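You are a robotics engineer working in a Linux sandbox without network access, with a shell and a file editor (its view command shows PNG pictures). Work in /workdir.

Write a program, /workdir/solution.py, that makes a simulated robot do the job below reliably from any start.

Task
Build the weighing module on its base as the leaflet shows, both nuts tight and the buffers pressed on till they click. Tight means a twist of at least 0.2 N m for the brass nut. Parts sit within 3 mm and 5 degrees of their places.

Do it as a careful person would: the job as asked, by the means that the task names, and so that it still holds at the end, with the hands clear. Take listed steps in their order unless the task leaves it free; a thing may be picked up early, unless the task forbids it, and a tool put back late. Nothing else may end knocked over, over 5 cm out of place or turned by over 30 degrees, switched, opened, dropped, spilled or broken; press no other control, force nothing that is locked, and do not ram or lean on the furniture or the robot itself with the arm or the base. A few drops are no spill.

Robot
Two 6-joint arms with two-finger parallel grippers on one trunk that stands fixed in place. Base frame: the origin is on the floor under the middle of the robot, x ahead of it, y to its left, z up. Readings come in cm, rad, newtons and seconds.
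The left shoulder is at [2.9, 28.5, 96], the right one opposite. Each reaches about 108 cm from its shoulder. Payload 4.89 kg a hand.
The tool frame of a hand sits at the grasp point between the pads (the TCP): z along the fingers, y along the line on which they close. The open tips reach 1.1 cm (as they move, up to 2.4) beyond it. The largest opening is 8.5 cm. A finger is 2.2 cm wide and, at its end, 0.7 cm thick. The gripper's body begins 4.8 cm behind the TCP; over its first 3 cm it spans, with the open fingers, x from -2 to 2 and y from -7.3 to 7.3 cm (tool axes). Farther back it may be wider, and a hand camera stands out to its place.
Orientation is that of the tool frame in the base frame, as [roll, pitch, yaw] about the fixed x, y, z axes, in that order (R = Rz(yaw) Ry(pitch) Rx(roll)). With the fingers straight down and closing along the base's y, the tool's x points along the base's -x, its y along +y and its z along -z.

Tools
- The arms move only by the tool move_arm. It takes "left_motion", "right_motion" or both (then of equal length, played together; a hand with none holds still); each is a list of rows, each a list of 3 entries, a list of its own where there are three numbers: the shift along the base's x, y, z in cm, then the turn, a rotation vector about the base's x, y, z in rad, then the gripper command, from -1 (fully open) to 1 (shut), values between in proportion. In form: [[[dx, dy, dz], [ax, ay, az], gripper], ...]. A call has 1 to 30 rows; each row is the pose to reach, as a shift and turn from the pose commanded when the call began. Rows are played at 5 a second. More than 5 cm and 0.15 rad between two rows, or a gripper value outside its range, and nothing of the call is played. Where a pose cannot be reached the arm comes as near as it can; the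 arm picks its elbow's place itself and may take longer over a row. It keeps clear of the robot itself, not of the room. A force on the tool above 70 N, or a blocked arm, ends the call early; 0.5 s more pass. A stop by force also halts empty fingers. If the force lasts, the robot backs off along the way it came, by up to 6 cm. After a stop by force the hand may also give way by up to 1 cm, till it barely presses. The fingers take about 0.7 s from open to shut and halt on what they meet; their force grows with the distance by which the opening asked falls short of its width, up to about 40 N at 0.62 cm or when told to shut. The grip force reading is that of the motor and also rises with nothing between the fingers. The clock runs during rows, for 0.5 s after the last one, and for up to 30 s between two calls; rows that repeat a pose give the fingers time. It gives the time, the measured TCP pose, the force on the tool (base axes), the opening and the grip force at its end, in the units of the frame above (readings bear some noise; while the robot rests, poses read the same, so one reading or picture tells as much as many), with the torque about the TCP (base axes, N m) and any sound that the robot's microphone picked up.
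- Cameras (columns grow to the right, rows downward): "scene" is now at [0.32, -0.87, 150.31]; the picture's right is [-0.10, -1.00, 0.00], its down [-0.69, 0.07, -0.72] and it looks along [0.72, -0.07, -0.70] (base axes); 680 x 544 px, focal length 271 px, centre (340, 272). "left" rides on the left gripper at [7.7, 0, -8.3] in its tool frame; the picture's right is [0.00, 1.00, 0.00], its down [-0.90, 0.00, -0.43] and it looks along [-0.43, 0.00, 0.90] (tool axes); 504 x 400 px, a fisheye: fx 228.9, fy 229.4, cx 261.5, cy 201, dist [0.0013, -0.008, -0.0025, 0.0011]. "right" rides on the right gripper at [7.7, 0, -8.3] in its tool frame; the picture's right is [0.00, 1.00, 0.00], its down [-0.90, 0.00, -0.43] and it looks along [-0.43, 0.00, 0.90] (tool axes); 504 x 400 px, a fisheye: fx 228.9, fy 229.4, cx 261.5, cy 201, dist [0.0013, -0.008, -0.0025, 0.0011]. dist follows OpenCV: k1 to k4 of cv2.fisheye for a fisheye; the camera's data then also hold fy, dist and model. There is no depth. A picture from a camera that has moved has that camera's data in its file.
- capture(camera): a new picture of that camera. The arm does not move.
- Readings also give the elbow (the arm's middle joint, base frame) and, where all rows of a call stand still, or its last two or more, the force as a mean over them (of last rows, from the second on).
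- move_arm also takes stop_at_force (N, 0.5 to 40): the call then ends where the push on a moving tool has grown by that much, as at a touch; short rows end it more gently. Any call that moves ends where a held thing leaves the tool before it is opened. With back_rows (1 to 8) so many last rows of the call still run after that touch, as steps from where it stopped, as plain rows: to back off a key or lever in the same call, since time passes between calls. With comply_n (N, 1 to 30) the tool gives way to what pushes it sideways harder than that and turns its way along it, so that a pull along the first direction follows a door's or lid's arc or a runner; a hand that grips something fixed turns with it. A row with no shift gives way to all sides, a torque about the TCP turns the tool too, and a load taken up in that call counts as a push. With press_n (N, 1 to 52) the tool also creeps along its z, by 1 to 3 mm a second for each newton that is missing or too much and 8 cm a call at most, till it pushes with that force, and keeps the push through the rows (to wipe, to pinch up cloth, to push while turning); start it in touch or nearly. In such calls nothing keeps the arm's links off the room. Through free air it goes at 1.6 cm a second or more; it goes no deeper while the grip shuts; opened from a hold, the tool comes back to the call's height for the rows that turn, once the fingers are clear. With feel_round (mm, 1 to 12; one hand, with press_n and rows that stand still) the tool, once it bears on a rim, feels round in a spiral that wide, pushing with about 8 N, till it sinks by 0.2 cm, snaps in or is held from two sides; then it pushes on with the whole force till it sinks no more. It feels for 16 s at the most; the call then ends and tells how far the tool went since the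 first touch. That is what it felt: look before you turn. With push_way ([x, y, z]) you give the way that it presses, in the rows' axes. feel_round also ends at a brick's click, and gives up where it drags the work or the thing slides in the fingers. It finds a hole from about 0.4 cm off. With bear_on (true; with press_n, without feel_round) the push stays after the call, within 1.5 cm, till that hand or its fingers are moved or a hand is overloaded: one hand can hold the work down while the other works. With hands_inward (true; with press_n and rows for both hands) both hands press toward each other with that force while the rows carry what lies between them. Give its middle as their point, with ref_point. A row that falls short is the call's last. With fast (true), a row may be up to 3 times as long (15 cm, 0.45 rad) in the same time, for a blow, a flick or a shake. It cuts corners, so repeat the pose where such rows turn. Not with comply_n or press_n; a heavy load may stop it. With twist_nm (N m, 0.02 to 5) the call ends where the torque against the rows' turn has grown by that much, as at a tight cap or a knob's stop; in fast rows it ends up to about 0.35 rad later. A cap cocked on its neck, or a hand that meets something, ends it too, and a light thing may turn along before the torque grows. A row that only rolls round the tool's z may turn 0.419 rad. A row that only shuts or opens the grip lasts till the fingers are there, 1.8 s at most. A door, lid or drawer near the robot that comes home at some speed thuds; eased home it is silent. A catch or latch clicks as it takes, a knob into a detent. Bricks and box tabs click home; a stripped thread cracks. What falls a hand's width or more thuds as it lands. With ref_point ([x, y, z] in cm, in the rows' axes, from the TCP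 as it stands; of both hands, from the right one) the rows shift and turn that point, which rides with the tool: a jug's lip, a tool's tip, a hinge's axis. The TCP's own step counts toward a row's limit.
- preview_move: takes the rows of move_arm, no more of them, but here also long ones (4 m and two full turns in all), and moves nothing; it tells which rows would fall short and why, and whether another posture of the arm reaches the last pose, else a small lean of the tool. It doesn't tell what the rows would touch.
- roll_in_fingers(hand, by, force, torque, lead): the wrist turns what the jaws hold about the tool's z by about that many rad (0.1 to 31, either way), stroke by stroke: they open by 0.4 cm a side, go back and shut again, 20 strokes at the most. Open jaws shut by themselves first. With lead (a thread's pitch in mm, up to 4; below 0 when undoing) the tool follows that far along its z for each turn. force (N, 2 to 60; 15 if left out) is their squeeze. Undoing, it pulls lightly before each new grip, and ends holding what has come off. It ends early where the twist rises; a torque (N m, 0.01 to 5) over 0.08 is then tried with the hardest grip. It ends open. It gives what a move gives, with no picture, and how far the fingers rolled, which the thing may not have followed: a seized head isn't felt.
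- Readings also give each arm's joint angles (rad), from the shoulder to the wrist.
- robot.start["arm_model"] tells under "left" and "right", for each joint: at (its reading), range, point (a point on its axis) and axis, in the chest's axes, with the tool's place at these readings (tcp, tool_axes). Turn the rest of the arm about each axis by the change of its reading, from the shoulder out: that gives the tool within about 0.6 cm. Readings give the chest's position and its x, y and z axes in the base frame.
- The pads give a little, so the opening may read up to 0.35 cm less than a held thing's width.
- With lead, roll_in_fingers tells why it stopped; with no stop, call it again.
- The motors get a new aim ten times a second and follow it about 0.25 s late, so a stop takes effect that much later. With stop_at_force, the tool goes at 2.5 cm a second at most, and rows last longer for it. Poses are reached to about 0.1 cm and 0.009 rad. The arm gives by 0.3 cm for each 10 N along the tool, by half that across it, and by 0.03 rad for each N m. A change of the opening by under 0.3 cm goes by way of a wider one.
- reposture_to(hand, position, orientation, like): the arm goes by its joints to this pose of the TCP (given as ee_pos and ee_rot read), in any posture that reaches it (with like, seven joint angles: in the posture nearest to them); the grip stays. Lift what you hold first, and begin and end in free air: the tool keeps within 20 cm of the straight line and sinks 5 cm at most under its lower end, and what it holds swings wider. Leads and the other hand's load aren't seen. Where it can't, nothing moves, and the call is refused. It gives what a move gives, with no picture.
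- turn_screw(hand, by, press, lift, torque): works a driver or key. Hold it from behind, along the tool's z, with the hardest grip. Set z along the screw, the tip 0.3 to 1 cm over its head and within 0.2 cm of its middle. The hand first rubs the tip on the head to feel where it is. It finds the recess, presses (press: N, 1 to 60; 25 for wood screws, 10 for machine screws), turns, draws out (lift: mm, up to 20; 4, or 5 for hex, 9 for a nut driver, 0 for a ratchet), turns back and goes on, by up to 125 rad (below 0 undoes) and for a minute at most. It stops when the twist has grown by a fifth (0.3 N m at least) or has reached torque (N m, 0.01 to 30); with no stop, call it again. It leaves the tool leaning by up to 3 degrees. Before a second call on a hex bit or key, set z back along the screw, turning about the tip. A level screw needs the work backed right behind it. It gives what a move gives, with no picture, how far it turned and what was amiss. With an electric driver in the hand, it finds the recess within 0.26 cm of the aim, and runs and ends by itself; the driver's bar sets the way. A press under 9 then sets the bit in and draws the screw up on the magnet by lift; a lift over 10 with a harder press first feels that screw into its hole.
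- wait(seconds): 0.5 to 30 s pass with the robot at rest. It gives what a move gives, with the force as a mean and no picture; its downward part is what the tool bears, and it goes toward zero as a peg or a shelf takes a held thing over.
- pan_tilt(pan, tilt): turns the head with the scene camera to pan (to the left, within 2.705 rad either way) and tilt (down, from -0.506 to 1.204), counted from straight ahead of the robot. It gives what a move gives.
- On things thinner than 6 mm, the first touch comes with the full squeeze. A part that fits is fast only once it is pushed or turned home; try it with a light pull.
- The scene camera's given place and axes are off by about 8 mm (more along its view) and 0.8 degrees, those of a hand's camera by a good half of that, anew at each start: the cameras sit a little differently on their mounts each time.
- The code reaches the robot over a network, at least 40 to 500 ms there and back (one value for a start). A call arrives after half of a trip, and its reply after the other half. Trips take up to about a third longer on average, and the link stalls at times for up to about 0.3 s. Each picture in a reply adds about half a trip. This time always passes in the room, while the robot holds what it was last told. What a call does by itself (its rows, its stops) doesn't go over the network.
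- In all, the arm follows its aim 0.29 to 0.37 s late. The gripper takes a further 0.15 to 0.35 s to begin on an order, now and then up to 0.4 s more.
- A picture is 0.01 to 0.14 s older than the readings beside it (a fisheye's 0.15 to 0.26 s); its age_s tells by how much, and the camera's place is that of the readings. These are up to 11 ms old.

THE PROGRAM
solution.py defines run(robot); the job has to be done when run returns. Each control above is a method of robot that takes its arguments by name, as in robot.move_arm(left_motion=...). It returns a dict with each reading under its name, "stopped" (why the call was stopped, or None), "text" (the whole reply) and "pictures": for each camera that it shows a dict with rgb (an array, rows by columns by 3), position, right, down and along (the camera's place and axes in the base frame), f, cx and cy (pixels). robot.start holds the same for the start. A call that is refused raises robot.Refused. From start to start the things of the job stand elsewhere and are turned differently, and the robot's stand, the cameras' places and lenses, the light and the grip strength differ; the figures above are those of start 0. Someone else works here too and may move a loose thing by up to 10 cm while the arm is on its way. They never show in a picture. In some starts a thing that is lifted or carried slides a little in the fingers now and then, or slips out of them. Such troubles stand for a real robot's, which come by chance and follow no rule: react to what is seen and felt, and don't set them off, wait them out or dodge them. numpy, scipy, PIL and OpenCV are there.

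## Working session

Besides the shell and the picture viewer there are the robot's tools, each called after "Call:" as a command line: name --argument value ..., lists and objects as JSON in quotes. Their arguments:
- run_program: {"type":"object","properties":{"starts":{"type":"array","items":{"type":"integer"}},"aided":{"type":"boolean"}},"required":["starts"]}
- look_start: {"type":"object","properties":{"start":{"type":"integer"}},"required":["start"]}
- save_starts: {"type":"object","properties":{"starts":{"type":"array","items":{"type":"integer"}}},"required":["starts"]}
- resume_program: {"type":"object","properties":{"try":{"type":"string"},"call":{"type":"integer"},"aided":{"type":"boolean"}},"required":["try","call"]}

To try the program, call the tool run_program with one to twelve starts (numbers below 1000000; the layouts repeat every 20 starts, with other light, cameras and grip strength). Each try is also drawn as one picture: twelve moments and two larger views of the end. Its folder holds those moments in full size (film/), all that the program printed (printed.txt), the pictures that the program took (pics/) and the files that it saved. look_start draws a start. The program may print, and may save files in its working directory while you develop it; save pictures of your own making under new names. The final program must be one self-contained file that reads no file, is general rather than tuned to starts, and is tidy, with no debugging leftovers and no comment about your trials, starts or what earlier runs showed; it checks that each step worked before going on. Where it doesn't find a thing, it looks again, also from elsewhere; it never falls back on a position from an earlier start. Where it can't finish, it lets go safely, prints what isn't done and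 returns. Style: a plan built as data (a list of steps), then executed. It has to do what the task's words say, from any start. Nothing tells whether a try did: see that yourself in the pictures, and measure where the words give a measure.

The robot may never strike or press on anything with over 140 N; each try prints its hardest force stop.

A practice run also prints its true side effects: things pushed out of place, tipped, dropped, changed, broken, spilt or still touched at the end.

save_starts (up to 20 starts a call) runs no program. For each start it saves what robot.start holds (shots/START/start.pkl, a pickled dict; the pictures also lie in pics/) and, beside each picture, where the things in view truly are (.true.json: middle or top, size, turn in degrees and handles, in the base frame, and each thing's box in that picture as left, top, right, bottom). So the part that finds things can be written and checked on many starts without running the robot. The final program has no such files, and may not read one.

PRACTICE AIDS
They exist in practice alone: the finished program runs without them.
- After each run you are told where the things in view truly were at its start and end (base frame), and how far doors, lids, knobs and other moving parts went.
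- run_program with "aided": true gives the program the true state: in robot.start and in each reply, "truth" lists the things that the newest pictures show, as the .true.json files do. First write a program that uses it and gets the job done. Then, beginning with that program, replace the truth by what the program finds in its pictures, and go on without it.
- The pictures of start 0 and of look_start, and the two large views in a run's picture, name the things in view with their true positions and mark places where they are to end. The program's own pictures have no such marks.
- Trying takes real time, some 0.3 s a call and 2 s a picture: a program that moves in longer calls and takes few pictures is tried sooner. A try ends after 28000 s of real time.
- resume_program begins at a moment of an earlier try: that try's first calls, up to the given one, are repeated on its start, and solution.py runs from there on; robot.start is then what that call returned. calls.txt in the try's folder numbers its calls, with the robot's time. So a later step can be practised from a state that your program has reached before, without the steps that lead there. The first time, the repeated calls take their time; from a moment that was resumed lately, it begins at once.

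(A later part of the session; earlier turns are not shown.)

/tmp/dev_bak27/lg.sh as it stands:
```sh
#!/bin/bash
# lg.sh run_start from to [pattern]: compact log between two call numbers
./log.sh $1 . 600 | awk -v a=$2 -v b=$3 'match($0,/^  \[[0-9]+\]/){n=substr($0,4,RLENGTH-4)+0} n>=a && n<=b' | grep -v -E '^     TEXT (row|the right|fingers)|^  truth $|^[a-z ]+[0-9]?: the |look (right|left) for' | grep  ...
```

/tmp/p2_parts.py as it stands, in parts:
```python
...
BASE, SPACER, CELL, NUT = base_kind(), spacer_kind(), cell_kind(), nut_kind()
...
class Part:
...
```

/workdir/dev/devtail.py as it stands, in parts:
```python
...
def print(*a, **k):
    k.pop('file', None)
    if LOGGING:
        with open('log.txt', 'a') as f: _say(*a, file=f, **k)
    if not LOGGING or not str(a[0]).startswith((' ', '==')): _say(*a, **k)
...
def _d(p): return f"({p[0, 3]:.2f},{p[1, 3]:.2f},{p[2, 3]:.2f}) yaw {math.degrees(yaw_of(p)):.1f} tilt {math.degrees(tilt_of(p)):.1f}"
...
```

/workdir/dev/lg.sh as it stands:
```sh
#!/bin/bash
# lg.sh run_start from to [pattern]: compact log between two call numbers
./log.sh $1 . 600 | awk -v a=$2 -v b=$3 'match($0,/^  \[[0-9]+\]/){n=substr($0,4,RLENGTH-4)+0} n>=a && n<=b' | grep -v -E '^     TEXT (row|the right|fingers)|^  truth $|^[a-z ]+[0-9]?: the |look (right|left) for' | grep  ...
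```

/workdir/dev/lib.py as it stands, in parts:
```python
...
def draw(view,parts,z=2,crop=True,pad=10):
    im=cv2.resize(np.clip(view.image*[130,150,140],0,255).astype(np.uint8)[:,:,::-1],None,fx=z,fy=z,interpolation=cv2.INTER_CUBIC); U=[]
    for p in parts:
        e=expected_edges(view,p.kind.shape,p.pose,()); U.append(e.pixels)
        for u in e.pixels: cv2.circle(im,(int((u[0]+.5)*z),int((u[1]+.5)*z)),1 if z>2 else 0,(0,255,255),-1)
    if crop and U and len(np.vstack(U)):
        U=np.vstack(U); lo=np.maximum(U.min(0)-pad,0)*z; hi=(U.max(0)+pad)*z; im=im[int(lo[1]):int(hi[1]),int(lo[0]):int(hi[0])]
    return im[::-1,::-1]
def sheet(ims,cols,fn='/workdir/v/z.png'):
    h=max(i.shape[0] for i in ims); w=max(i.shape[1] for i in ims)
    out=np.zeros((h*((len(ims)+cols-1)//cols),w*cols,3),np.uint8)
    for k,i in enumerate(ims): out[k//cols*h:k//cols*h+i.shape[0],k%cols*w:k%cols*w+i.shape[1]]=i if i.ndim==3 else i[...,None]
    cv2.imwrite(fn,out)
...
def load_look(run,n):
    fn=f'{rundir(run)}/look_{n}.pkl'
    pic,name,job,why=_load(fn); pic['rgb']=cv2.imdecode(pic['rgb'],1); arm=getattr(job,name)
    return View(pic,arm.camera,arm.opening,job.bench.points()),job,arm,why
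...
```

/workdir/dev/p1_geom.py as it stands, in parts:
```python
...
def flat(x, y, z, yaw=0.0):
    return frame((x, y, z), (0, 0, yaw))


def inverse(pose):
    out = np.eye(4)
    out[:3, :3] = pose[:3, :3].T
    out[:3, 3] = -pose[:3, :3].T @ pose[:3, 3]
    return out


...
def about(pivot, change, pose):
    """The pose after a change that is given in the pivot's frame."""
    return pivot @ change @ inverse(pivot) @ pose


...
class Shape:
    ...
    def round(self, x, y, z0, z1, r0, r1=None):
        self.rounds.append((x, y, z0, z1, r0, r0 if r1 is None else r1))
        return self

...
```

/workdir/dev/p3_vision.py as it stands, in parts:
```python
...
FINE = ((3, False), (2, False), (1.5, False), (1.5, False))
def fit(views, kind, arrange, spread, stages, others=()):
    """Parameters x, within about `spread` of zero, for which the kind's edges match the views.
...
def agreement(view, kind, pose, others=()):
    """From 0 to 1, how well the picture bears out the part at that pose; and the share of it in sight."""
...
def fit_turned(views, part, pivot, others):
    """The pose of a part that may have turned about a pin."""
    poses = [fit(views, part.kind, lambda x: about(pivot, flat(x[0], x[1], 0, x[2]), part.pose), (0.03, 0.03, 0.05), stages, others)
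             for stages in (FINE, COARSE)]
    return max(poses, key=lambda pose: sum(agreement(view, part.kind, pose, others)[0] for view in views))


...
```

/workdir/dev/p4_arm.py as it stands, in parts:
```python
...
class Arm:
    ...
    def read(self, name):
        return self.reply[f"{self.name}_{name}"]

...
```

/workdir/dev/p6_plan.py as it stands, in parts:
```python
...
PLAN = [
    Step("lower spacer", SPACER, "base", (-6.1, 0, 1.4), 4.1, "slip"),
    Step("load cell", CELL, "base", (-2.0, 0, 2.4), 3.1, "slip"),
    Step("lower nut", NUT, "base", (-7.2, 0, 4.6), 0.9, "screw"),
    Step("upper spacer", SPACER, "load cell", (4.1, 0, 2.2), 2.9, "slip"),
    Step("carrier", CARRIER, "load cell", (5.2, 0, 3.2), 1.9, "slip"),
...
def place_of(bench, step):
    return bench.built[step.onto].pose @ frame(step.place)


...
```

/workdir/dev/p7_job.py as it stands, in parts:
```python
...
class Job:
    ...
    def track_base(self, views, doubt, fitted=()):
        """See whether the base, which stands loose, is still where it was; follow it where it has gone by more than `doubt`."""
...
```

```bash
cd /workdir/dev; ./lg.sh 27_59 107 140 . 200 | head -50; ./lg.sh 27_59 294 600 'inspect|==|!!|turned|straight|fitted' 220; cat t41.py; cat devtail.py | sed -n '1,200p' | cut -c1-220
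```

```text
  [107] t=389.0 roll_in_fingers r n=0 {'hand': 'right','by': 31,'lead': 1.0,'torque': 0.3} [85.22,-3.79,81.2] r[-3.136,-0.01,2.958] F=[-0.13,0.05,-0.26] M=[0.04,0.0,-0.03] w=4.05 the twist at the wris
  [108] t390 r [85.21,-3.79,81.2] r[-3.136,-0.01,2.958] F=[-0.07,-0.12,0.07] M=[-0.01,0.13,-0.01] w=2.59  
  [109] t391 r [85.21,-3.79,81.19] r[-3.136,-0.011,2.935] F=[-0.4,-0.5,-0.1] M=[0.07,0.01,0.35] w=2.59  
  fitted,off home [ 0.013  0.007 -0.13 ] [-0.017 -0.    -2.711]
  [110] t393 r [85.21,-3.79,81.2] r[-3.136,-0.012,2.925] F=[-0.23,-0.2,-0.16] M=[0.02,0.01,-0.01] w=3.83  
  [111] t395 r [85.21,-3.77,82.68] r[-3.136,-0.012,2.925] F=[-0.44,-0.14,0.09] M=[0.01,-0.04,0.01] w=3.83  
  [112] t396 r [85.2,-3.68,85.06] r[-3.136,-0.01,2.925] F=[0.19,0.12,0.2] M=[0.04,0.03,-0.02] w=3.83  
  [114] t401 r [85.77,-1.19,89.49] r[-3.14,-0.002,-1.862] F=[-0.02,0.07,0.19] M=[0.03,0.01,-0.04] w=3.83  
  inspect lower nut err (-0.01,0.02,0.11) yaw 0.0 tilt 0.0 score 0.90 in base frame (-7.21,0.02,4.60) yaw 0.0 tilt 0.0 world (85.14,-3.79,78.60) yaw -90.5 tilt 0.0
== upper spacer (checkpoint 115)
  choose right direct spacer block (70.14,-13.82,74.00) yaw 49.3 tilt 0.0 cost 0.44 lean 0.00 w 4.4 open 6.2
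  [116] t406 r [70.1,-13.87,81.48] r[-3.142,0.003,2.433] F=[0.38,-0.41,-0.39] M=[-0.04,-0.01,0.01] w=3.83  
  [117] t408 r [70.09,-13.87,81.49] r[-3.142,0.003,2.433] F=[-0.03,0.09,0.1] M=[0.0,0.01,0.02] w=6.22  
  sight True (70.08,-13.99,74.00) yaw 48.2 tilt 0.0
  [119] t409 r [70.07,-13.97,81.39] r[-3.141,0.003,2.415] F=[-0.05,-0.04,0.0] M=[0.02,0.01,-0.02] w=6.22  
  [120] t413 r {saf: 8} [70.06,-14.01,76.28] r[-3.141,0.003,2.415] F=[-0.04,0.12,-0.16] M=[-0.01,0.01,0.03] w=6.22  
  sight True (70.14,-14.00,74.00) yaw 48.8 tilt 0.0
  [122] t416 r [70.04,-14.01,76.29] r[-3.14,-0.002,2.416] F=[0.06,0.03,-0.01] M=[0.01,0.01,-0.03] w=4.41  
  [123] t418 r {saf: 12} [70.12,-14.02,78.34] r[-3.138,0.0,2.416] F=[-0.19,-0.16,-0.27] M=[0.0,0.03,0.01] w=4.41  
  pick True 4.41
== line_up upper spacer (checkpoint 123)
  [124] t421 r [84.99,-12.98,85.86] r[-3.14,-0.003,3.126] F=[0.31,-0.09,-0.21] M=[0.0,0.0,0.0] w=4.41  
  hold moved [-0.068  0.034  0.016] [-0.     0.004  0.003] agree 0.78 0.80 centre [ 85.06 -12.95  84.08]
  [126] t422 r [84.94,-13.19,84.57] r[-3.138,0.005,3.134] F=[0.23,0.08,-0.45] M=[0.0,0.03,-0.02] w=4.41  
  hold moved [0.012 0.01  0.011] [ 0.     0.003 -0.   ] agree 0.83 0.80 centre [ 85.03 -13.12  82.79]
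  [128] t424 r [84.94,-13.2,84.27] r[-3.138,0.005,3.134] F=[-0.15,-0.03,-0.29] M=[-0.02,-0.02,0.01] w=4.41  
  [129] t426 r {saf: 6} [84.92,-13.17,83.76] r[3.136,0.007,3.134] F=[-0.5,-0.2,1.4] M=[0.01,0.01,0.02] w=4.41 row 10: FORCE
  lower gap 2.85
  [130] t446 r {FEEL10 3} [84.81,-13.19,80.85] r[3.133,0.007,3.133] F=[0.72,0.08,5.93] M=[0.09,-0.16,-0.17] w=4.41  {'went': [-0.23,-0.06,-0.03]}
  [131] t447 r {saf: 6} [84.81,-13.17,80.85] r[3.134,0.009,3.136] F=[11.83,-3.45,7.83] M=[0.12,-0.15,-0.14] w=4.41  
  [132] t449 r {saf: 3} [84.82,-13.16,80.87] r[3.133,0.009,3.136] F=[2.4,0.8,1.8] M=[0.06,-0.02,-0.03] w=4.41 row 4: FORCE
  fitted,off home [-0.138 -0.001 -0.036] [ 0.009 -0.002  0.003]
  [133] t450 r [84.79,-13.15,80.82] r[3.133,0.009,3.136] F=[0.26,-0.19,0.41] M=[0.0,-0.03,0.02] w=5.6  
  [134] t452 r [84.77,-13.22,82.37] r[3.133,0.009,3.136] F=[-0.07,-0.05,-0.21] M=[0.01,-0.01,-0.01] w=5.6  
  [135] t454 r [84.78,-13.21,86.73] r[3.133,0.009,3.136] F=[-0.33,0.04,0.4] M=[0.0,0.04,0.02] w=5.6  
  [137] t458 r [85.33,-10.13,89.21] r[-3.142,0.003,-1.651] F=[0.08,0.22,-0.11] M=[0.01,0.01,0.0] w=5.6  
!! Trouble in inspect at call 138: the spacer block does not sit right
== upper spacer (checkpoint 138)
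  choose right MOVE spacer block (84.80,-13.11,78.68) yaw -91.2 tilt 0.0 cost 3.36 lean 0.00 w 3.0 open 4.8
  [139] t460 r [84.83,-13.11,86.25] r[-3.141,0.0,-1.588] F=[0.3,-0.02,-0.15] M=[-0.04,-0.04,0.02] w=5.6  
  [140] t462 r [84.82,-13.1,86.26] r[-3.141,0.0,-1.588] F=[0.01,-0.08,-0.13] M=[-0.01,0.01,0.02] w=4.82  
!! Trouble in inspect at call 294: the spacer block does not sit right
== upper spacer (checkpoint 294)
== line_up upper spacer (checkpoint 318)
  fitted,off home [-0.346  0.095 -0.002] [-0.001 -0.001  0.002]
  inspect upper spacer err (-0.05,-0.29,-0.07) yaw -0.5 tilt 0.0 score 0.82 in base frame (2.07,-0.32,4.60) yaw -0.6 tilt 0.0 world (84.86,-13.07,78.60) yaw -91.1 tilt 0.0
== carrier (checkpoint 333)
== line_up carrier (checkpoint 359)
  fitted,off home [-0.322 -0.014  0.056] [-0.002 -0.    -0.001]
  inspect carrier err (-0.01,-0.30,0.07) yaw -0.0 tilt 0.6 score 0.87 in base frame (3.21,-0.33,5.60) yaw -0.1 tilt 0.0 world (84.84,-14.20,79.60) yaw -90.5 tilt 0.0
== upper nut (checkpoint 374)
== line_up upper nut (checkpoint 399)
  fitted,off home [-0.386 -0.043  0.011] [ 0.013 -0.011 -1.064]
  inspect upper nut err (-0.03,-0.32,0.06) yaw -0.0 tilt 0.0 score 0.81 in base frame (3.18,-0.36,6.60) yaw -0.1 tilt 0.0 world (84.78,-14.19,80.60) yaw -90.7 tilt 0.0
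== buffer 1 (checkpoint 420)
== line_up buffer 1 (checkpoint 428)
  fitted,off home [ 0.268  0.028 -0.247] [-0.001 -0.002  0.006]
  inspect buffer 1 err (-0.03,-0.02,0.02) yaw -0.0 tilt 0.0 score 0.83 in base frame (8.15,4.19,6.60) yaw 0.0 tilt 0.0 world (89.34,-19.18,80.60) yaw -90.5 tilt 0.0
== buffer 2 (checkpoint 441)
== line_up buffer 2 (checkpoint 449)
  fitted,off home [ 0.05   0.023 -0.055] [-0.    -0.004 -0.007]
  inspect buffer 2 err (0.00,-0.08,0.11) yaw -0.0 tilt 0.0 score 0.87 in base frame (8.19,-4.88,6.60) yaw 0.0 tilt 0.0 world (80.29,-19.18,80.60) yaw -90.5 tilt 0.0
== buffer 3 (checkpoint 461)
== line_up buffer 3 (checkpoint 469)
  fitted,off home [ 0.21   0.136 -0.272] [ 0.002 -0.001  0.002]
  inspect buffer 3 err (0.03,-0.02,0.11) yaw -0.0 tilt 0.0 score 0.84 in base frame (-1.79,4.18,6.60) yaw 0.0 tilt 0.0 world (89.37,-9.26,80.60) yaw -90.6 tilt 0.0
== buffer 4 (checkpoint 482)
== line_up buffer 4 (checkpoint 490)
  fitted,off home [ 0.282  0.088 -0.339] [ 0.003  0.004 -0.004]
  inspect buffer 4 err (0.01,-0.01,0.09) yaw -0.0 tilt 0.0 score 0.82 in base frame (-1.80,-4.82,6.60) yaw 0.0 tilt 0.0 world (80.36,-9.20,80.60) yaw -90.5 tilt 0.0
== pan (checkpoint 503)
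== line_up pan (checkpoint 511)
  fitted,off home [-0.047  0.006 -0.134] [-0.006 -0.001  0.004]
  inspect pan err (0.01,-0.05,0.04) yaw 0.1 tilt 0.2 score 0.83 in base frame (3.19,-0.35,8.70) yaw 0.1 tilt 0.0 world (84.76,-14.20,82.70) yaw -90.2 tilt 0.0
exec(open("lib.py").read())
import re
for d in sorted(glob.glob('/workdir/runs/019_*')+glob.glob('/workdir/runs/021_*')):
    run=d[-11:-8].lstrip('0')+'_'+d[-2:]
    L=open(d+'/log.txt').read(); out=[]
    for name,under in (('lower nut','load cell'),('upper nut','carrier')):
        k=L.find('inspect '+name)
        if k<0: continue
        ns=[int(x) for x in re.findall(r'\[(\d+)\] look',L[:k])][-2:]
        if len(ns)<2:
            ck=int(re.search(r'checkpoint (\d+)',L[k:]).group(1)); ns=[n for n in looks(run) if n<=ck][-2:]
        V=[load_look(run,n) for n in ns]; views=[v[0] for v in V]; job=V[-1][1]; b=job.bench
        views[0].camera=views[1].camera
        job.track_base(views,0.2)
        part=b.built[under]; others=[p for p in b.module+b.loose if p is not part]
        stud=b.built[name].pose
        res=[]
        for st in (FINE,COARSE):
            p=fit(views,part.kind,lambda x: about(stud,flat(x[0],x[1],0,x[2]),part.pose),(0.03,0.03,0.05),st,others)
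            res.append((sum(agreement(v,part.kind,p,others)[0] for v in views)/2,p))
        s,p=max(res,key=lambda r:r[0])
        out.append(f"{under}: model {math.degrees(yaw_of(inverse(b.built['base'].pose)@part.pose)):5.1f} -> "+' '.join(f"{math.degrees(yaw_of(inverse(b.built['base'].pose)@q)):5.1f}(s{s:.2f})" for s,q in res))
    print(run,' | '.join(out))

# ======================= development harness (not part of the final program)
import pickle, io, os, sys, time, traceback, json
np.set_printoptions(precision=3, suppress=True, linewidth=200)
_say = print
def print(*a, **k):
    k.pop('file', None)
    if LOGGING:
        with open('log.txt', 'a') as f: _say(*a, file=f, **k)
    if not LOGGING or not str(a[0]).startswith((' ', '==')): _say(*a, **k)
LOGGING = CALL0 is not None
_kn = lambda k: k.name
_KINDS = {_kn(k): k for k in LOOSE_KINDS + (BASE,)}
class _Spy:
    def __init__(s, robot): s.r = robot; s.start = robot.start; s.Refused = robot.Refused; s.n = CALL0; s.pics = 0; s.truth = None; s.t0 = time.time()
    def __getattr__(s, name):
        f = getattr(s.r, name)
        def g(**kw):
            if s.n > 850: raise RuntimeError('call budget')
            r = f(**kw); s.n += 1
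            h = kw.get('hand') or ('left' if 'left_motion' in kw else 'right')
            if name == 'capture': s.pics += 1; s.truth = r.get('truth')
            elif h + '_ee_pos' in r and VERBOSE:
                o = {k: v for k, v in kw.items() if 'motion' not in k}
                print(f"  [{s.n}] t={r['time']} {name} {h[0]} n={len(kw.get(h + '_motion', []))} {o or ''} p={r[h + '_ee_pos']} r={r[h + '_ee_rot']} F={r.get(h + '_mean force') or r[h + '_ft_force']} M={r[h + '_moment']}
                      {k: v for k, v in r.items() if not k.startswith(('left', 'right', 'chest', 'head')) and k not in ('time', 'text', 'stopped', 'pictures', 'truth')} or '')
                if name != 'move_arm' or set(o) - {'stop_at_force'} or r['stopped'] or 'sound' in r['text'].lower(): print('     TEXT', ' | '.join(l for l in r['text'].split('\n') if not l.startswith(('left', 'right', 'c
            return r
        return g
class _P(pickle.Pickler):
    def persistent_id(s, o):
        if isinstance(o, Kind): return 'K' + _kn(o)
        if isinstance(o, _Spy): return 'R'
        if isinstance(o, type) and o.__name__ in ('Job', 'Arm', 'Bench', 'Part', 'Camera', 'Grasp', 'Step'): return 'C' + o.__name__
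class _U(pickle.Unpickler):
    robot = None
    def persistent_load(s, p): return _KINDS[p[1:].rstrip('-1')] if p[0] == 'K' else s.robot if p == 'R' else globals()[p[1:]]
def _save(o, fn):
    with open(fn, 'wb') as f: _P(f).dump(o)
Bench.in_vain = []
def _load(fn, robot=None):
    u = _U(open(fn, 'rb')); u.robot = robot; return u.load()
def _d(p): return f"({p[0, 3]:.2f},{p[1, 3]:.2f},{p[2, 3]:.2f}) yaw {math.degrees(yaw_of(p)):.1f} tilt {math.degrees(tilt_of(p)):.1f}"
def _strip(job):
    for a in (job.left, job.right): a.reply = {k: v for k, v in a.reply.items() if k != 'pictures'}
def _wrap(cls, name, before=None, after=None):
    if not hasattr(cls, name): return
    f = getattr(cls, name)
    def g(s, *a, **k):
        c = before(s, *a) if before else None
        try: r = f(s, *a, **k)
        except Trouble as e:
            if not getattr(e, 'shown', 0): print(f'!! Trouble in {name} at call {s.robot.n}: {e}'); e.shown = 1
            raise
        if after: after(s, r, c, *a)
        return r
    setattr(cls, name, g)
def _ck(s, label):
    _strip(s); _save(s, f'ck_{s.robot.n}.pkl'); print(f'== {label} (checkpoint {s.robot.n})')
def _after_look(s, v, c, arm):
    _strip(s); pic = dict(v.lens); pic['rgb'] = cv2.imencode('.png', np.ascontiguousarray(pic['rgb']))[1]
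    s.truth = s.robot.truth; _save((pic, arm.name, s, sys._getframe(2).f_code.co_name), f'look_{s.robot.n}.pkl')
    if VERBOSE: print(f'  [{s.robot.n}] look {arm.name} for {sys._getframe(2).f_code.co_name}')
    if s.robot.truth:
        T = s.robot.truth; T = T['things'] if isinstance(T, dict) else T
        near = [t for t in T if 'centre' in t and (distance(t['centre'], arm.aim[:3, 3]) < 9 or t.get('tilt', 0) > 3) and t['name'] == getattr(s, 'now', '') and 'centre' in t]
        print('  truth', '; '.join(f"{t['name']} {t['centre']} yaw {t.get('yaw')} tilt {t.get('tilt')}" for t in near))
def _truth(s, kind):
    T = s.robot.truth or []; T = T['things'] if isinstance(T, dict) else T
    return 'TRUTH ' + '; '.join(f"{t.get('centre')} yaw {t.get('yaw')} tilt {t.get('tilt')}" for t in T if t['name'] == kind.name)
def _stock(s, *a):
    print('  loose:', '; '.join(f'{_kn(p.kind).split()[-1]} ({p.centre[0]:.1f},{p.centre[1]:.1f}) {math.degrees(yaw_of(p.pose)):.0f} s{p.score:.2f}' + (f' tilt {math.degrees(tilt_of(p.pose)):.0f}' if tilt_of(p.pose) > .1
_wrap(Job, 'look', None, _after_look)
_wrap(Job, 'fit_part', lambda s, st: (setattr(s, 'now', st.kind.name), _ck(s, st.name)))
_wrap(Job, 'line_up', lambda s, st: _ck(s, 'line_up ' + st.name), lambda s, r, c, st: None)
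_wrap(Job, 'take_stock', None, _stock)
_wrap(Job, 'calibrate', None, lambda s, r, c, V, *a: print('  calibrated', V[0].camera.correction[:3, 3], turn_between(np.eye(4), V[0].camera.correction), 'base', _d(s.bench.built['base'].pose), 'mount', V[0].camera.moun
_wrap(Job, 'choose', None, lambda s, r, c, *a: print('  choose', r[0].name, 'direct' if r[2] else 'MOVE', _kn(r[1].part.kind), _d(r[1].part.pose), f'cost {r[1].cost:.2f} lean {math.acos(min(1, -r[1].tool[2, 2])):.2f} w {
_wrap(Job, 'sweep_out', lambda s, p: p.centre, lambda s, r, c, p: print('  dragged', p.kind.name, c.round(1), '->', p.centre.round(1)))
_wrap(Job, 'sight', None, lambda s, r, c, arm, p: print('  sight', r, _d(p.pose)))
_wrap(Job, 'pick', None, lambda s, r, c, arm, g: print('  pick', r, arm.opening))
_wrap(Job, 'measure_hold', lambda s, arm: arm.held.pose.copy(), lambda s, r, c, arm: print('  hold moved', (arm.held.pose[:3, 3] - c[:3, 3]), turn_between(c, arm.held.pose), 'agree %.2f %.2f' % agreement(r, arm.held.kind
_wrap(Job, 'lower', None, lambda s, r, c, st, home, f: print('  lower gap %.2f' % (s.right.pose[2, 3] - home[2, 3])))
for _n in ('slip', 'lay', 'click', 'screw'): _wrap(Job, _n, None, lambda s, r, c, st, home: print('  fitted, off home', s.right.pose[:3, 3] - home[:3, 3], turn_between(home, s.right.pose)))
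_wrap(Job, 'track_base', lambda s, *a: s.bench.built['base'].pose.copy(), lambda s, r, c, *a: print('  base moved', _d(inverse(c) @ s.bench.built['base'].pose)) if norm((c - s.bench.built['base'].pose)[:3, 3]) > 0.05 els
_wrap(Job, 'search', lambda s, k: print('  SEARCH', k.name), _stock)
_wrap(Job, 'study', None, lambda s, r, c, k, spot: print('  study', k.name, np.round(spot[:2], 1), r, *((lambda p: ('centre', p.centre.round(2), _d(p.pose), 'up', p.pose[2, :3].round(2), 's%.2f' % p.score, 'fallen' if p.
_wrap(Job, 'put_down', None, lambda s, r, c, arm, st: print('  put down; astray', [_d(p.pose) for p in s.bench.astray]))
_wrap(Job, 'inspect', None, lambda s, r, c, st, *a: print('  inspect', st.name, 'err', _d(r), 'score %.2f' % s.bench.built[st.name].score, 'in base frame', _d(inverse(s.bench.built['base'].pose) @ s.bench.built[st.name].
for _n in ('travel', 'pick', 'fetch', 'put_down', 'find_base'): _wrap(Job, _n)
_real_run = run
def run(robot):
    spy = _Spy(robot)
    try:
        if RESUME:
            job = _load(RESUME, spy)
            for a in (job.left, job.right):
                if a.name + '_ee_pos' in robot.start: a.reply = robot.start
            experiment(job)
        elif 'experiment' in globals():
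            experiment(Job(spy))
        else:
            _real_run(spy)
    except Exception:
        print(traceback.format_exc(limit=-3))
    print('calls', spy.n, 'pictures', spy.pics, 'cpu', round(time.process_time()), 'real', round(time.time() - spy.t0))
```

```bash
cd /workdir/dev; cat p3_vision.py
```

```text
# ----------------------------------------------------------------------------
# Pictures
# ----------------------------------------------------------------------------


def ramp(value, low, high):
    return np.clip((value - low) / (high - low), 0, 1)


def sample(image, pixels, mode=cv2.INTER_LINEAR):
    pixels = pixels.astype(np.float32)
    if pixels.ndim == 2:
        return sample(image, pixels[:, None], mode)[:, 0]
    return cv2.remap(image, pixels[..., 0], pixels[..., 1], mode, borderMode=cv2.BORDER_REPLICATE)


def picture_pose(picture):
    axes = np.stack([picture["right"], picture["down"], picture["along"]], 1)
    return frame(picture["position"], Rotation.from_matrix(axes).as_rotvec())


class Camera:
    """A hand's camera: its given mount, the correction of that mount, and the bench's hue in it."""

    def __init__(self, picture, tool):
        self.mount, self.count = np.eye(4), 0
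        self.correction = np.eye(4)
        self.hue = None
        self.note_mount(picture, tool)

    def note_mount(self, picture, tool):
        """Average the given mount over the pictures, as each reading bears some noise."""
        self.count += 1
        self.mount = blend(self.mount, inverse(tool) @ picture_pose(picture), 1 / self.count)


class View:
    """A fisheye picture, its colours divided by that of the bench."""

    LAST_CLEAR_ROW = 288

    def __init__(self, picture, camera, opening, bench_points):
        self.lens, self.camera, self.fingers = picture, camera, finger_shape(opening)
        self.given = picture_pose(picture)
        self.tool = self.given @ inverse(camera.mount)
        rgb = cv2.GaussianBlur(np.asarray(picture["rgb"], np.float32), (0, 0), 0.6)
        self.image = rgb / self._bench_colour(rgb, bench_points)
        logs = np.log(cv2.GaussianBlur(self.image, (0, 0), 0.6) + 0.05)
        self.redness, self.blueness = logs[..., 0] - logs[..., 1], logs[..., 2] - logs[..., 1]
        self.lightness = logs.mean(2)
        self.maps = {}

    def _bench_colour(self, rgb, bench_points):
        colours = sample(rgb, self.pixels(bench_points[self.shows(bench_points)].reshape(-1, 3))) + 1
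        hues = np.log(colours[:, [0, 2]] / colours[:, 1:2])
        hue = np.median(hues, 0) if self.camera.hue is None else self.camera.hue
        alike = np.ones(len(hues), bool)
        for width in (0.09, 0.06, 0.04):
            near = np.linalg.norm(hues - hue, axis=1) < width
            if near.sum() >= 10:
                alike, hue = near, np.median(hues[near], 0)
        self.camera.hue = hue
        return (np.median(colours[alike, 1]) * np.exp([hue[0], 0, hue[1]])).astype(np.float32)

    @property
    def pose(self):
        return self.given @ self.camera.correction

    def project(self, points):
        """Pixels of points that are given in the camera's frame."""
        x, y, z = points[..., 0], points[..., 1], points[..., 2]
        off_axis = np.hypot(x, y) + 1e-9
        angle = np.arctan2(off_axis, z)
        k, a2 = self.lens["dist"], angle * angle
        scale = angle * (1 + a2 * (k[0] + a2 * (k[1] + a2 * (k[2] + a2 * k[3])))) / off_axis
        return np.stack([self.lens["cx"] + self.lens["f"] * scale * x, self.lens["cy"] + self.lens["fy"] * scale * y], -1)

    def pixels(self, points):
        return self.project(apply(inverse(self.pose), points))

    def shows(self, points, others=(), grown=-0.02):
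        """Which points are in the picture and behind neither the fingers nor the other parts."""
        u, v = self.pixels(points).T
        clear = (v > 5) & (v < self.LAST_CLEAR_ROW) & (np.hypot(u - self.lens["cx"], v - self.lens["cy"]) < 232)
        for shape, pose, grow in [(self.fingers, self.tool, 0.12)] + [(p.kind.shape, p.pose, grown) for p in others]:
            into = inverse(pose)
            clear &= ~shape.hides(apply(into, self.pose[:3, 3]), apply(into, points), grow)
        return clear

    def tint(self, colour):
        """For each pixel, from 0 to 1, how much it is of that colour."""
        if colour not in self.maps:
            red, blue, light = self.redness, self.blueness, self.lightness
            pale = (1 - ramp(np.abs(red - blue), 0.3, 0.55)) * (1 - ramp(red - 0.1, 0.25, 0.5))
            self.maps[colour] = {
                "bench": lambda: (1 - ramp(np.hypot(red, blue), 0.05, 0.1)) * ramp(light, -0.9, -0.65),
                "blue": lambda: ramp(blue - red, 0.3, 0.7),
                "red": lambda: ramp(red + 0.5 * blue, 0.3, 0.7) * ramp(red - blue, 0.2, 0.4),
                "brass": lambda: ramp(0.3 * red - blue, 0.15, 0.6) * (1 - ramp(red + 0.7 * blue, 0.2, 0.5)),
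                "black": lambda: ramp(-light - ramp(cv2.GaussianBlur(blue - red, (0, 0), 0.8), 0.025, 0.17), 0.6, 1.1) * pale,
                "steel": lambda: ramp(red + 0.3 * blue, 0.03, 0.1) * ramp(red - blue, -0.11, -0.05) * pale * ramp(light, -1.15, -0.85),
                "slate": lambda: ramp(blue, 0.04, 0.13) * ramp(-light, 0.1, 0.35) * pale,
            }[colour]().astype(np.float32)
        return self.maps[colour]


# ----------------------------------------------------------------------------
# Fitting a part's edges to pictures
# ----------------------------------------------------------------------------


@dataclass
class Edges:
    """Edge points of a part as one picture would show them."""
    points: np.ndarray
    pixels: np.ndarray
    normals: np.ndarray     # across the edge in the picture; outward on the outline
    outer: np.ndarray
    share: float            # of the part's edge points, those that nothing else hides


def expected_edges(view, shape, pose, others):
    to_camera = inverse(view.pose) @ pose
    eye = inverse(to_camera)[:3, 3]
    points, tangents = shape.edges(eye)
    front = ~shape.hides(eye, points)
    points, tangents = points[front], tangents[front]
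    shown = view.shows(apply(pose, points), others)
    points, tangents = points[shown], tangents[shown]
    side = np.cross(points - eye, tangents)
    side *= 0.04 / (np.linalg.norm(side, axis=1, keepdims=True) + 1e-9)
    this, that = (shape.hides(eye, eye + 3 * (points + way - eye), 0) for way in (side, -side))
    side[this] *= -1
    pixels = view.project(apply(to_camera, points))
    along = view.project(apply(to_camera, points + 0.05 * tangents)) - pixels
    normals = along[:, ::-1] * (-1, 1) / (np.linalg.norm(along, axis=1, keepdims=True) + 1e-9)
    normals[((view.project(apply(to_camera, points + side)) - pixels) * normals).sum(1) < 0] *= -1
    return Edges(points, pixels, normals, this != that, shown.mean() if len(shown) else 0.0)


def find_steps(image, edges, reach, falling):
    """Across each edge point: where the picture changes most within `reach` pixels, and how strongly."""
    steps = np.arange(-reach - 1, reach + 1.01, 0.5)
    line = edges.pixels[:, None] + steps[None, :, None] * edges.normals[:, None]
    beside = (edges.normals[:, ::-1] * (-1, 1))[:, None]
    profile = sum(sample(image, line + k * beside, cv2.INTER_CUBIC) for k in (-0.8, 0, 0.8)) / 3
    change = profile[:, :-2] - profile[:, 2:]
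    if not falling:
        change = np.linalg.norm(change, axis=2) / np.sqrt(profile[:, 1:-1].mean(2) + 0.1)
    before, here, after = change[:, :-2], change[:, 1:-1], change[:, 2:]
    steps = steps[2:-2]
    peaks = np.where((here >= before) & (here >= after), here, 0) * np.exp(-0.5 * (steps / reach) ** 2)
    rows, best = np.arange(len(peaks)), peaks.argmax(1)
    before, here, after = before[rows, best], here[rows, best], after[rows, best]
    offset = steps[best] + 0.25 * (before - after) / np.minimum(before - 2 * here + after, -1e-6)
    return offset, np.where(peaks[rows, best] > 0, here, 0)


def crowded(edges):
    """Inner edge points that run too close beside another edge to be told from it."""
    apart = edges.pixels[None] - edges.pixels[:, None]
    across = np.abs((apart * edges.normals[:, None]).sum(2))
    close = (across > 0.7) & (across < 2.6) & (np.linalg.norm(apart, axis=2) < 4)
    return (close & (np.abs(edges.normals @ edges.normals.T) > 0.95)).any(1) & ~edges.outer


def match_edges(view, kind, pose, others, reach, by_colour):
    """The part's edge points, where the picture has them, their normals and their weights."""
    look = kind.look(pose)
    edges = expected_edges(view, look.outline if by_colour or kind is BASE else look.edges, pose, others)
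    if len(edges.points) < 4:
        return np.zeros((0, 3)), np.zeros((0, 2)), np.zeros((0, 2)), np.zeros(0)
    offset, strength = find_steps(view.tint(kind.colour) if by_colour else view.image, edges, reach, by_colour)
    weight = ramp(strength, 0.05, 0.2) if by_colour else ramp(strength, 0.025, 0.1)
    use = edges.outer if by_colour or kind in (BASE, BUFFER) else ~crowded(edges)
    found = edges.pixels + offset[:, None] * edges.normals
    return edges.points[use], found[use], edges.normals[use], weight[use]


WIDE = ((20, True), (14, True), (10, True))
COARSE = ((9, True), (6, True), (3.5, True), (2, False), (1.5, False))
FINE = ((3, False), (2, False), (1.5, False), (1.5, False))


def fit(views, kind, arrange, spread, stages, others=()):
    """Parameters x, within about `spread` of zero, for which the kind's edges match the views.

    arrange(x) gives the part's pose; it may also adjust the cameras.
    """
    x, prior = np.zeros(len(spread)), np.diag(1 / np.square(spread))
    for reach, by_colour in stages:
        pose = arrange(x)
        matches = [match_edges(view, kind, pose, others, reach, by_colour) for view in views]
        weight = np.concatenate([match[3] for match in matches])

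        def misfit(x):
            pose = arrange(x)
            return np.concatenate([((view.project(apply(inverse(view.pose) @ pose, points)) - found) * normals).sum(1)
                                   for view, (points, found, normals, _) in zip(views, matches)])

        error = misfit(x)
        slope = np.stack([(misfit(x + 1e-5 * unit) - error) / 1e-5 for unit in np.eye(len(x))], 1)
        step = np.zeros(len(x))
        for width in (1.0, 0.5, 0.3, 0.3):
            trust = (weight / (1 + ((error + slope @ step) / (width * reach)) ** 2))[:, None] * slope
            step = -np.linalg.solve(trust.T @ slope + prior, trust.T @ error + prior @ x)
        x = x + step
    return arrange(x)


def agreement(view, kind, pose, others=()):
    """From 0 to 1, how well the picture bears out the part at that pose; and the share of it in sight."""
    edges = expected_edges(view, kind.look(pose).outline, pose, others)
    if edges.outer.sum() < 8:
        return 0.0, 0.0
    pixels, normals = edges.pixels[edges.outer], edges.normals[edges.outer]
    tint = view.tint(kind.colour)
    inside, outside = pixels - 2.2 * normals, pixels + 2.2 * normals
    shadow = ramp(sample(view.lightness, outside) - sample(view.lightness, inside), 0.1, 0.35) if kind.colour == "black" else 0
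    colour = np.clip(sample(tint, inside) - 0.7 * sample(tint, outside) * (1 - shadow), 0, 1).mean()
    points, found, _, weight = match_edges(view, kind, pose, others, 2.5, False)
    off = np.linalg.norm(found - view.pixels(apply(pose, points)), axis=1)
    edge = (weight * np.exp(-0.5 * (off / 0.9) ** 2)).sum() / max(len(off), 1)
    return math.sqrt(colour * edge), edges.share


def bench_around(view, kind, pose, others):
    """The share of the bench's colour just outside the part's outline."""
    edges = expected_edges(view, kind.shape, pose, others)
    scale = view.lens["f"] / norm(pose[:3, 3] - view.pose[:3, 3])
    around = (edges.pixels + (2 + 0.5 * scale) * edges.normals)[edges.outer]
    return float(sample(view.tint("bench"), around).mean()) if len(around) else 0.0


def fit_standing(views, kind, pose, others=(), stages=COARSE, slide=1.0):
    """The pose of a part that may have slid and turned on what it stands on."""
    pivot = frame(apply(pose, kind.middle))
    upright_round = kind.period == 0 and abs(pose[2, 2]) > 0.99
    spread = (slide, slide, 1e-6 if upright_round else 0.2 * slide)
    return fit(views, kind, lambda x: about(pivot, flat(x[0], x[1], 0, x[2]), pose), spread, stages, others)


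def fit_free(views, kind, pose, others):
    """The pose of a part that may also sit high or askew."""
    pivot, tilt = frame(apply(pose, kind.middle)), 0.03 if kind.radius > 3 else 0.003
    spread = (0.4, 0.4, 0.4, tilt, tilt, 0.1 if kind.period else 1e-6)
    poses = [fit(views, kind, lambda x: about(pivot, frame(x[:3], x[3:]), pose), spread, stages, others) for stages in (FINE, COARSE)]
    return max(poses, key=lambda pose: sum(agreement(view, kind, pose, others)[0] for view in views))


def fit_turned(views, part, pivot, others):
    """The pose of a part that may have turned about a pin."""
    poses = [fit(views, part.kind, lambda x: about(pivot, flat(x[0], x[1], 0, x[2]), part.pose), (0.03, 0.03, 0.05), stages, others)
             for stages in (FINE, COARSE)]
    return max(poses, key=lambda pose: sum(agreement(view, part.kind, pose, others)[0] for view in views))


def fit_held(view, held, width):
    """Where the picture has the part in the fingers, which may have slid or swung between the pads."""
    kind, start = held.kind, view.tool @ held.pose
    pads = view.tool @ frame((0, 0, tip_reach(width) - 0.8))

    def best(starts, spread, stages):
        poses = [fit([view], kind, lambda x: about(pads, frame(x[:3], x[3:]), pose), spread, each) for pose in starts for each in stages]
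        return max(((agreement(view, kind, pose)[0], pose) for pose in poses), key=lambda pair: pair[0])

    firm_score, firm = best([start], (0.3, 0.03, 0.03, 0.003, 0.005, 0.01), (FINE, COARSE))
    slides = [frame((x, 0, z), (0, swing, 0)) for x, z, swing in ((0, 0.6, 0), (0.6, 0.3, 0), (-0.6, 0.3, 0), (0, 0.2, 0.2), (0, 0.2, -0.2))]
    loose_spread = (0.5, 0.03, 0.5, 0.003, 0.2, 0.01)
    score, loose = max(best([firm], loose_spread, [FINE]), best([about(pads, slide, start) for slide in slides], loose_spread, [COARSE + FINE[2:]]),
                       key=lambda pair: pair[0])
    ends = np.array([kind.low, kind.high]) if kind.period else np.array([(0, 0, 0), (0, 0, kind.high[2])])
    slid = np.linalg.norm(apply(loose, ends) - apply(firm, ends), axis=1).max() > 0.25 and score > firm_score + 0.02
    return (loose, score) if slid else (firm, firm_score)


# ----------------------------------------------------------------------------
# Finding parts on the bench
# ----------------------------------------------------------------------------

GRID = 0.2


def grid_points(x0, x1, y0, y1, z, step):
    x, y = np.meshgrid(np.arange(x0, x1 + 1e-6, step), np.arange(y0, y1 + 1e-6, step), indexing="ij")
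    return np.stack([x, y, np.full_like(x, z)], -1)


def footprint_kernel(outline, yaw):
    """Positive over what the outline covers from above, negative on a ring round that."""
    half = GRID * math.ceil((norm(outline.bounds()[1][:2]) + 1.0) / GRID)
    points = grid_points(-half, half, -half, half, -1, GRID)
    inside = outline.hides(np.array([0, 0, 1e4]), apply(flat(0, 0, 0, -yaw), points.reshape(-1, 3)), 0).reshape(points.shape[:2])
    around = (cv2.distanceTransform(np.uint8(~inside), cv2.DIST_L2, 3) * GRID < 1.0) & ~inside
    return (inside / inside.sum() - 0.8 * around / around.sum()).astype(np.float32)


def candidates(view, kind, level, region, others):
    """Poses at which the picture, laid onto the bench, has a patch of the kind's colour and form."""
    outline = kind.looks[0].outline
    points = grid_points(*region, level + np.mean(outline.bounds(), 0)[2], GRID)
    shown = view.shows(points.reshape(-1, 3), others).reshape(points.shape[:2])
    tint = sample(view.tint(kind.colour), view.pixels(points)) * shown.astype(np.float32)
    if tint.max() < 0.5:
        return []
    yaws = np.arange(0, math.pi, math.pi / 18) if kind.period else [0.0]
    scores = np.stack([cv2.filter2D(tint, -1, footprint_kernel(outline, yaw), borderType=cv2.BORDER_CONSTANT) for yaw in yaws])
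    best, found = scores.max(0), []
    while best.max() > 0.35 and len(found) < 8:
        i, j = np.unravel_index(best.argmax(), best.shape)
        found.append(flat(*points[i, j, :2], level, yaws[scores[:, i, j].argmax()]))
        best[np.linalg.norm(points[..., :2] - points[i, j, :2], axis=2) < max(kind.radius, 1.6)] = 0
    return found


def marks_match(view, pose, others):
    """How much of the load cell's holes and pins the picture has where this pose puts them."""
    points, found, _, weight = match_edges(view, CELL, pose, others, 2, False)
    marks = np.linalg.norm(points[:, None] - CELL.look(pose).outline.points, axis=2).min(1, initial=9) > 0.35
    marks &= np.abs(points[:, 0]) > 2
    off = np.linalg.norm(found - view.pixels(apply(pose, points)), axis=1)
    return (weight * np.exp(-0.5 * off ** 2))[marks].sum() / max(marks.sum(), 1)


def hole_darkness(view, pose, others):
    """How much darker than the face round them the picture is where this pose puts the load cell's holes."""
    up, darkness = CELL.look(pose).up[2], []
    for x in (-5.2, -3.0) if up else ():
        inside, around = (apply(pose, (x, 0, 1.1 + 1.1 * up) + radius * ring(12)) for radius in (0.17, 0.75))
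        if view.shows(around, others).all():
            darkness.append(np.median(sample(view.lightness, view.pixels(around))) - sample(view.lightness, view.pixels(inside)).mean())
    return float(np.clip(np.mean(darkness), 0, 1)) if darkness else 0.25


def pins_match(view, pose, others):
    """From -0.5 to 0.5: whether the carrier's face that is in sight has pins, or has none, as this pose says."""
    side = np.sign(apply(inverse(pose), view.pose[:3, 3])[2])
    spots = apply(pose, [(x, y, 0.5 + 0.75 * side) for x, y in CORNERS])
    spots = spots[view.shows(spots, others)]
    return side * (0.5 - sample(view.tint("red"), view.pixels(spots)).mean()) if len(spots) else 0.0


def rate(view, kind, pose, others):
    """How sure a sighting is, and the share of the part that is in sight.

    Only its marks tell the load cell's ends apart, and only its pins the carrier's faces.
    """
    score, share = agreement(view, kind, pose, others)
    if kind is CELL:
        score = 0.75 * score + 0.45 * marks_match(view, pose, others) + 0.25 * (hole_darkness(view, pose, others) - 0.25)
    if kind is CARRIER:
        score *= 0.9 + 0.3 * pins_match(view, pose, others)
    return score, share


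def detect(view, kind, level, region, others=()):
    """The parts of a kind that the picture shows standing on the bench, in a region (x0, x1, y0, y1)."""
    parts = []
    for pose in candidates(view, kind, level, region, others):
        for turn in (0, kind.period / 2) if kind in (CELL, PAN) else (0,):
            fitted = fit_standing([view], kind, pose @ flat(0, 0, 0, turn), others)
            score, share = rate(view, kind, fitted, others)
            if score > (0.45 if kind.period else 0.55) and share > 0.6 and bench_around(view, kind, fitted, others) > 0.5:
                parts.append(Part(kind, fitted, score))
    kept = []
    for part in sorted(parts, key=lambda part: -part.score):
        if all(distance(part.centre, other.centre) > 1.1 * kind.high[1] + 0.5 + 2 * (kind is CELL) for other in kept):
            kept.append(part)
    return kept
```

```bash
cd /workdir/dev; cat > /tmp/a.py <<'E'
exec(open("lib.py").read())
run='27_59'
V=[load_look(run,n) for n in (113,115)]; views=[v[0] for v in V]; job=V[-1][1]; b=job.bench
views[0].camera=views[1].camera
print('base',_d(b.built['base'].pose))
job.track_base(views,0.2)
print('base',_d(b.built['base'].pose))
*below, clamped, nut = b.module
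print('before',_d(inverse(b.built['base'].pose)@clamped.pose))
p=fit_turned(views, clamped, nut.pose, below + [nut] + b.loose)
print('after',_d(inverse(b.built['base'].pose)@p))
others=below+[nut]+b.loose
place=place_of(b,PLAN[1])
for a in np.arange(-3,2.1,0.5):
    q=about(nut.pose,flat(0,0,0,math.radians(a)),place)
    r=fit(views, CELL, lambda x: about(nut.pose, flat(x[0], x[1], 0, x[2]), q), (0.03, 0.03, 0.05), FINE, others)
    print(a,[round(agreement(v,CELL,q,others)[0],2) for v in views],'->',_d(inverse(b.built['base'].pose)@r),[round(agreement(v,CELL,r,others)[0],2) for v in views])
sheet([draw(v,[Part(CELL,p)],z=4,pad=25) for v in views],2)
E
python /tmp/a.py; tail -30 /workdir/runs/027_start59/printed.txt | cut -c1-200
```

```text
base (85.05,-11.00,74.00) yaw -90.5 tilt 0.0
base (85.07,-11.00,74.00) yaw -90.5 tilt 0.0
before (-2.00,-0.02,2.40) yaw -0.3 tilt 0.0
after (-1.98,-0.02,2.40) yaw -0.1 tilt 0.0
-3.0 [0.39, 0.42] -> (-1.99,-0.28,2.40) yaw -3.2 tilt 0.0 [0.38, 0.42]
-2.5 [0.41, 0.42] -> (-1.99,-0.24,2.40) yaw -2.7 tilt 0.0 [0.4, 0.42]
-2.0 [0.42, 0.42] -> (-1.98,-0.02,2.40) yaw -0.1 tilt 0.0 [0.71, 0.63]
-1.5 [0.47, 0.44] -> (-1.98,-0.02,2.40) yaw -0.1 tilt 0.0 [0.71, 0.63]
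-1.0 [0.55, 0.51] -> (-1.98,-0.02,2.40) yaw -0.1 tilt 0.0 [0.71, 0.63]
-0.5 [0.67, 0.6] -> (-1.98,-0.02,2.40) yaw -0.1 tilt 0.0 [0.71, 0.63]
0.0 [0.69, 0.62] -> (-1.98,-0.02,2.40) yaw -0.1 tilt 0.0 [0.71, 0.63]
0.5 [0.59, 0.55] -> (-1.98,-0.02,2.40) yaw -0.1 tilt 0.0 [0.71, 0.63]
1.0 [0.49, 0.47] -> (-1.98,-0.02,2.40) yaw -0.1 tilt 0.0 [0.71, 0.63]
1.5 [0.46, 0.45] -> (-1.98,-0.02,2.40) yaw -0.1 tilt 0.0 [0.71, 0.63]
2.0 [0.43, 0.45] -> (-1.98,-0.02,2.40) yaw -0.1 tilt 0.0 [0.71, 0.63]
!! Trouble in inspect at call 138: the spacer block does not sit right
upper spacer: the spacer block does not sit right
!! Trouble in inspect at call 177: the spacer block does not sit right
upper spacer: the spacer block does not sit right
!! Trouble in inspect at call 216: the spacer block does not sit right
upper spacer: the spacer block does not sit right
!! Trouble in inspect at call 255: the spacer block does not sit right
upper spacer: the spacer block does not sit right
!! Trouble in inspect at call 294: the spacer block does not sit right
upper spacer: the spacer block does not sit right
The module is built.
calls 524 pictures 139 cpu 52 real 1807
```

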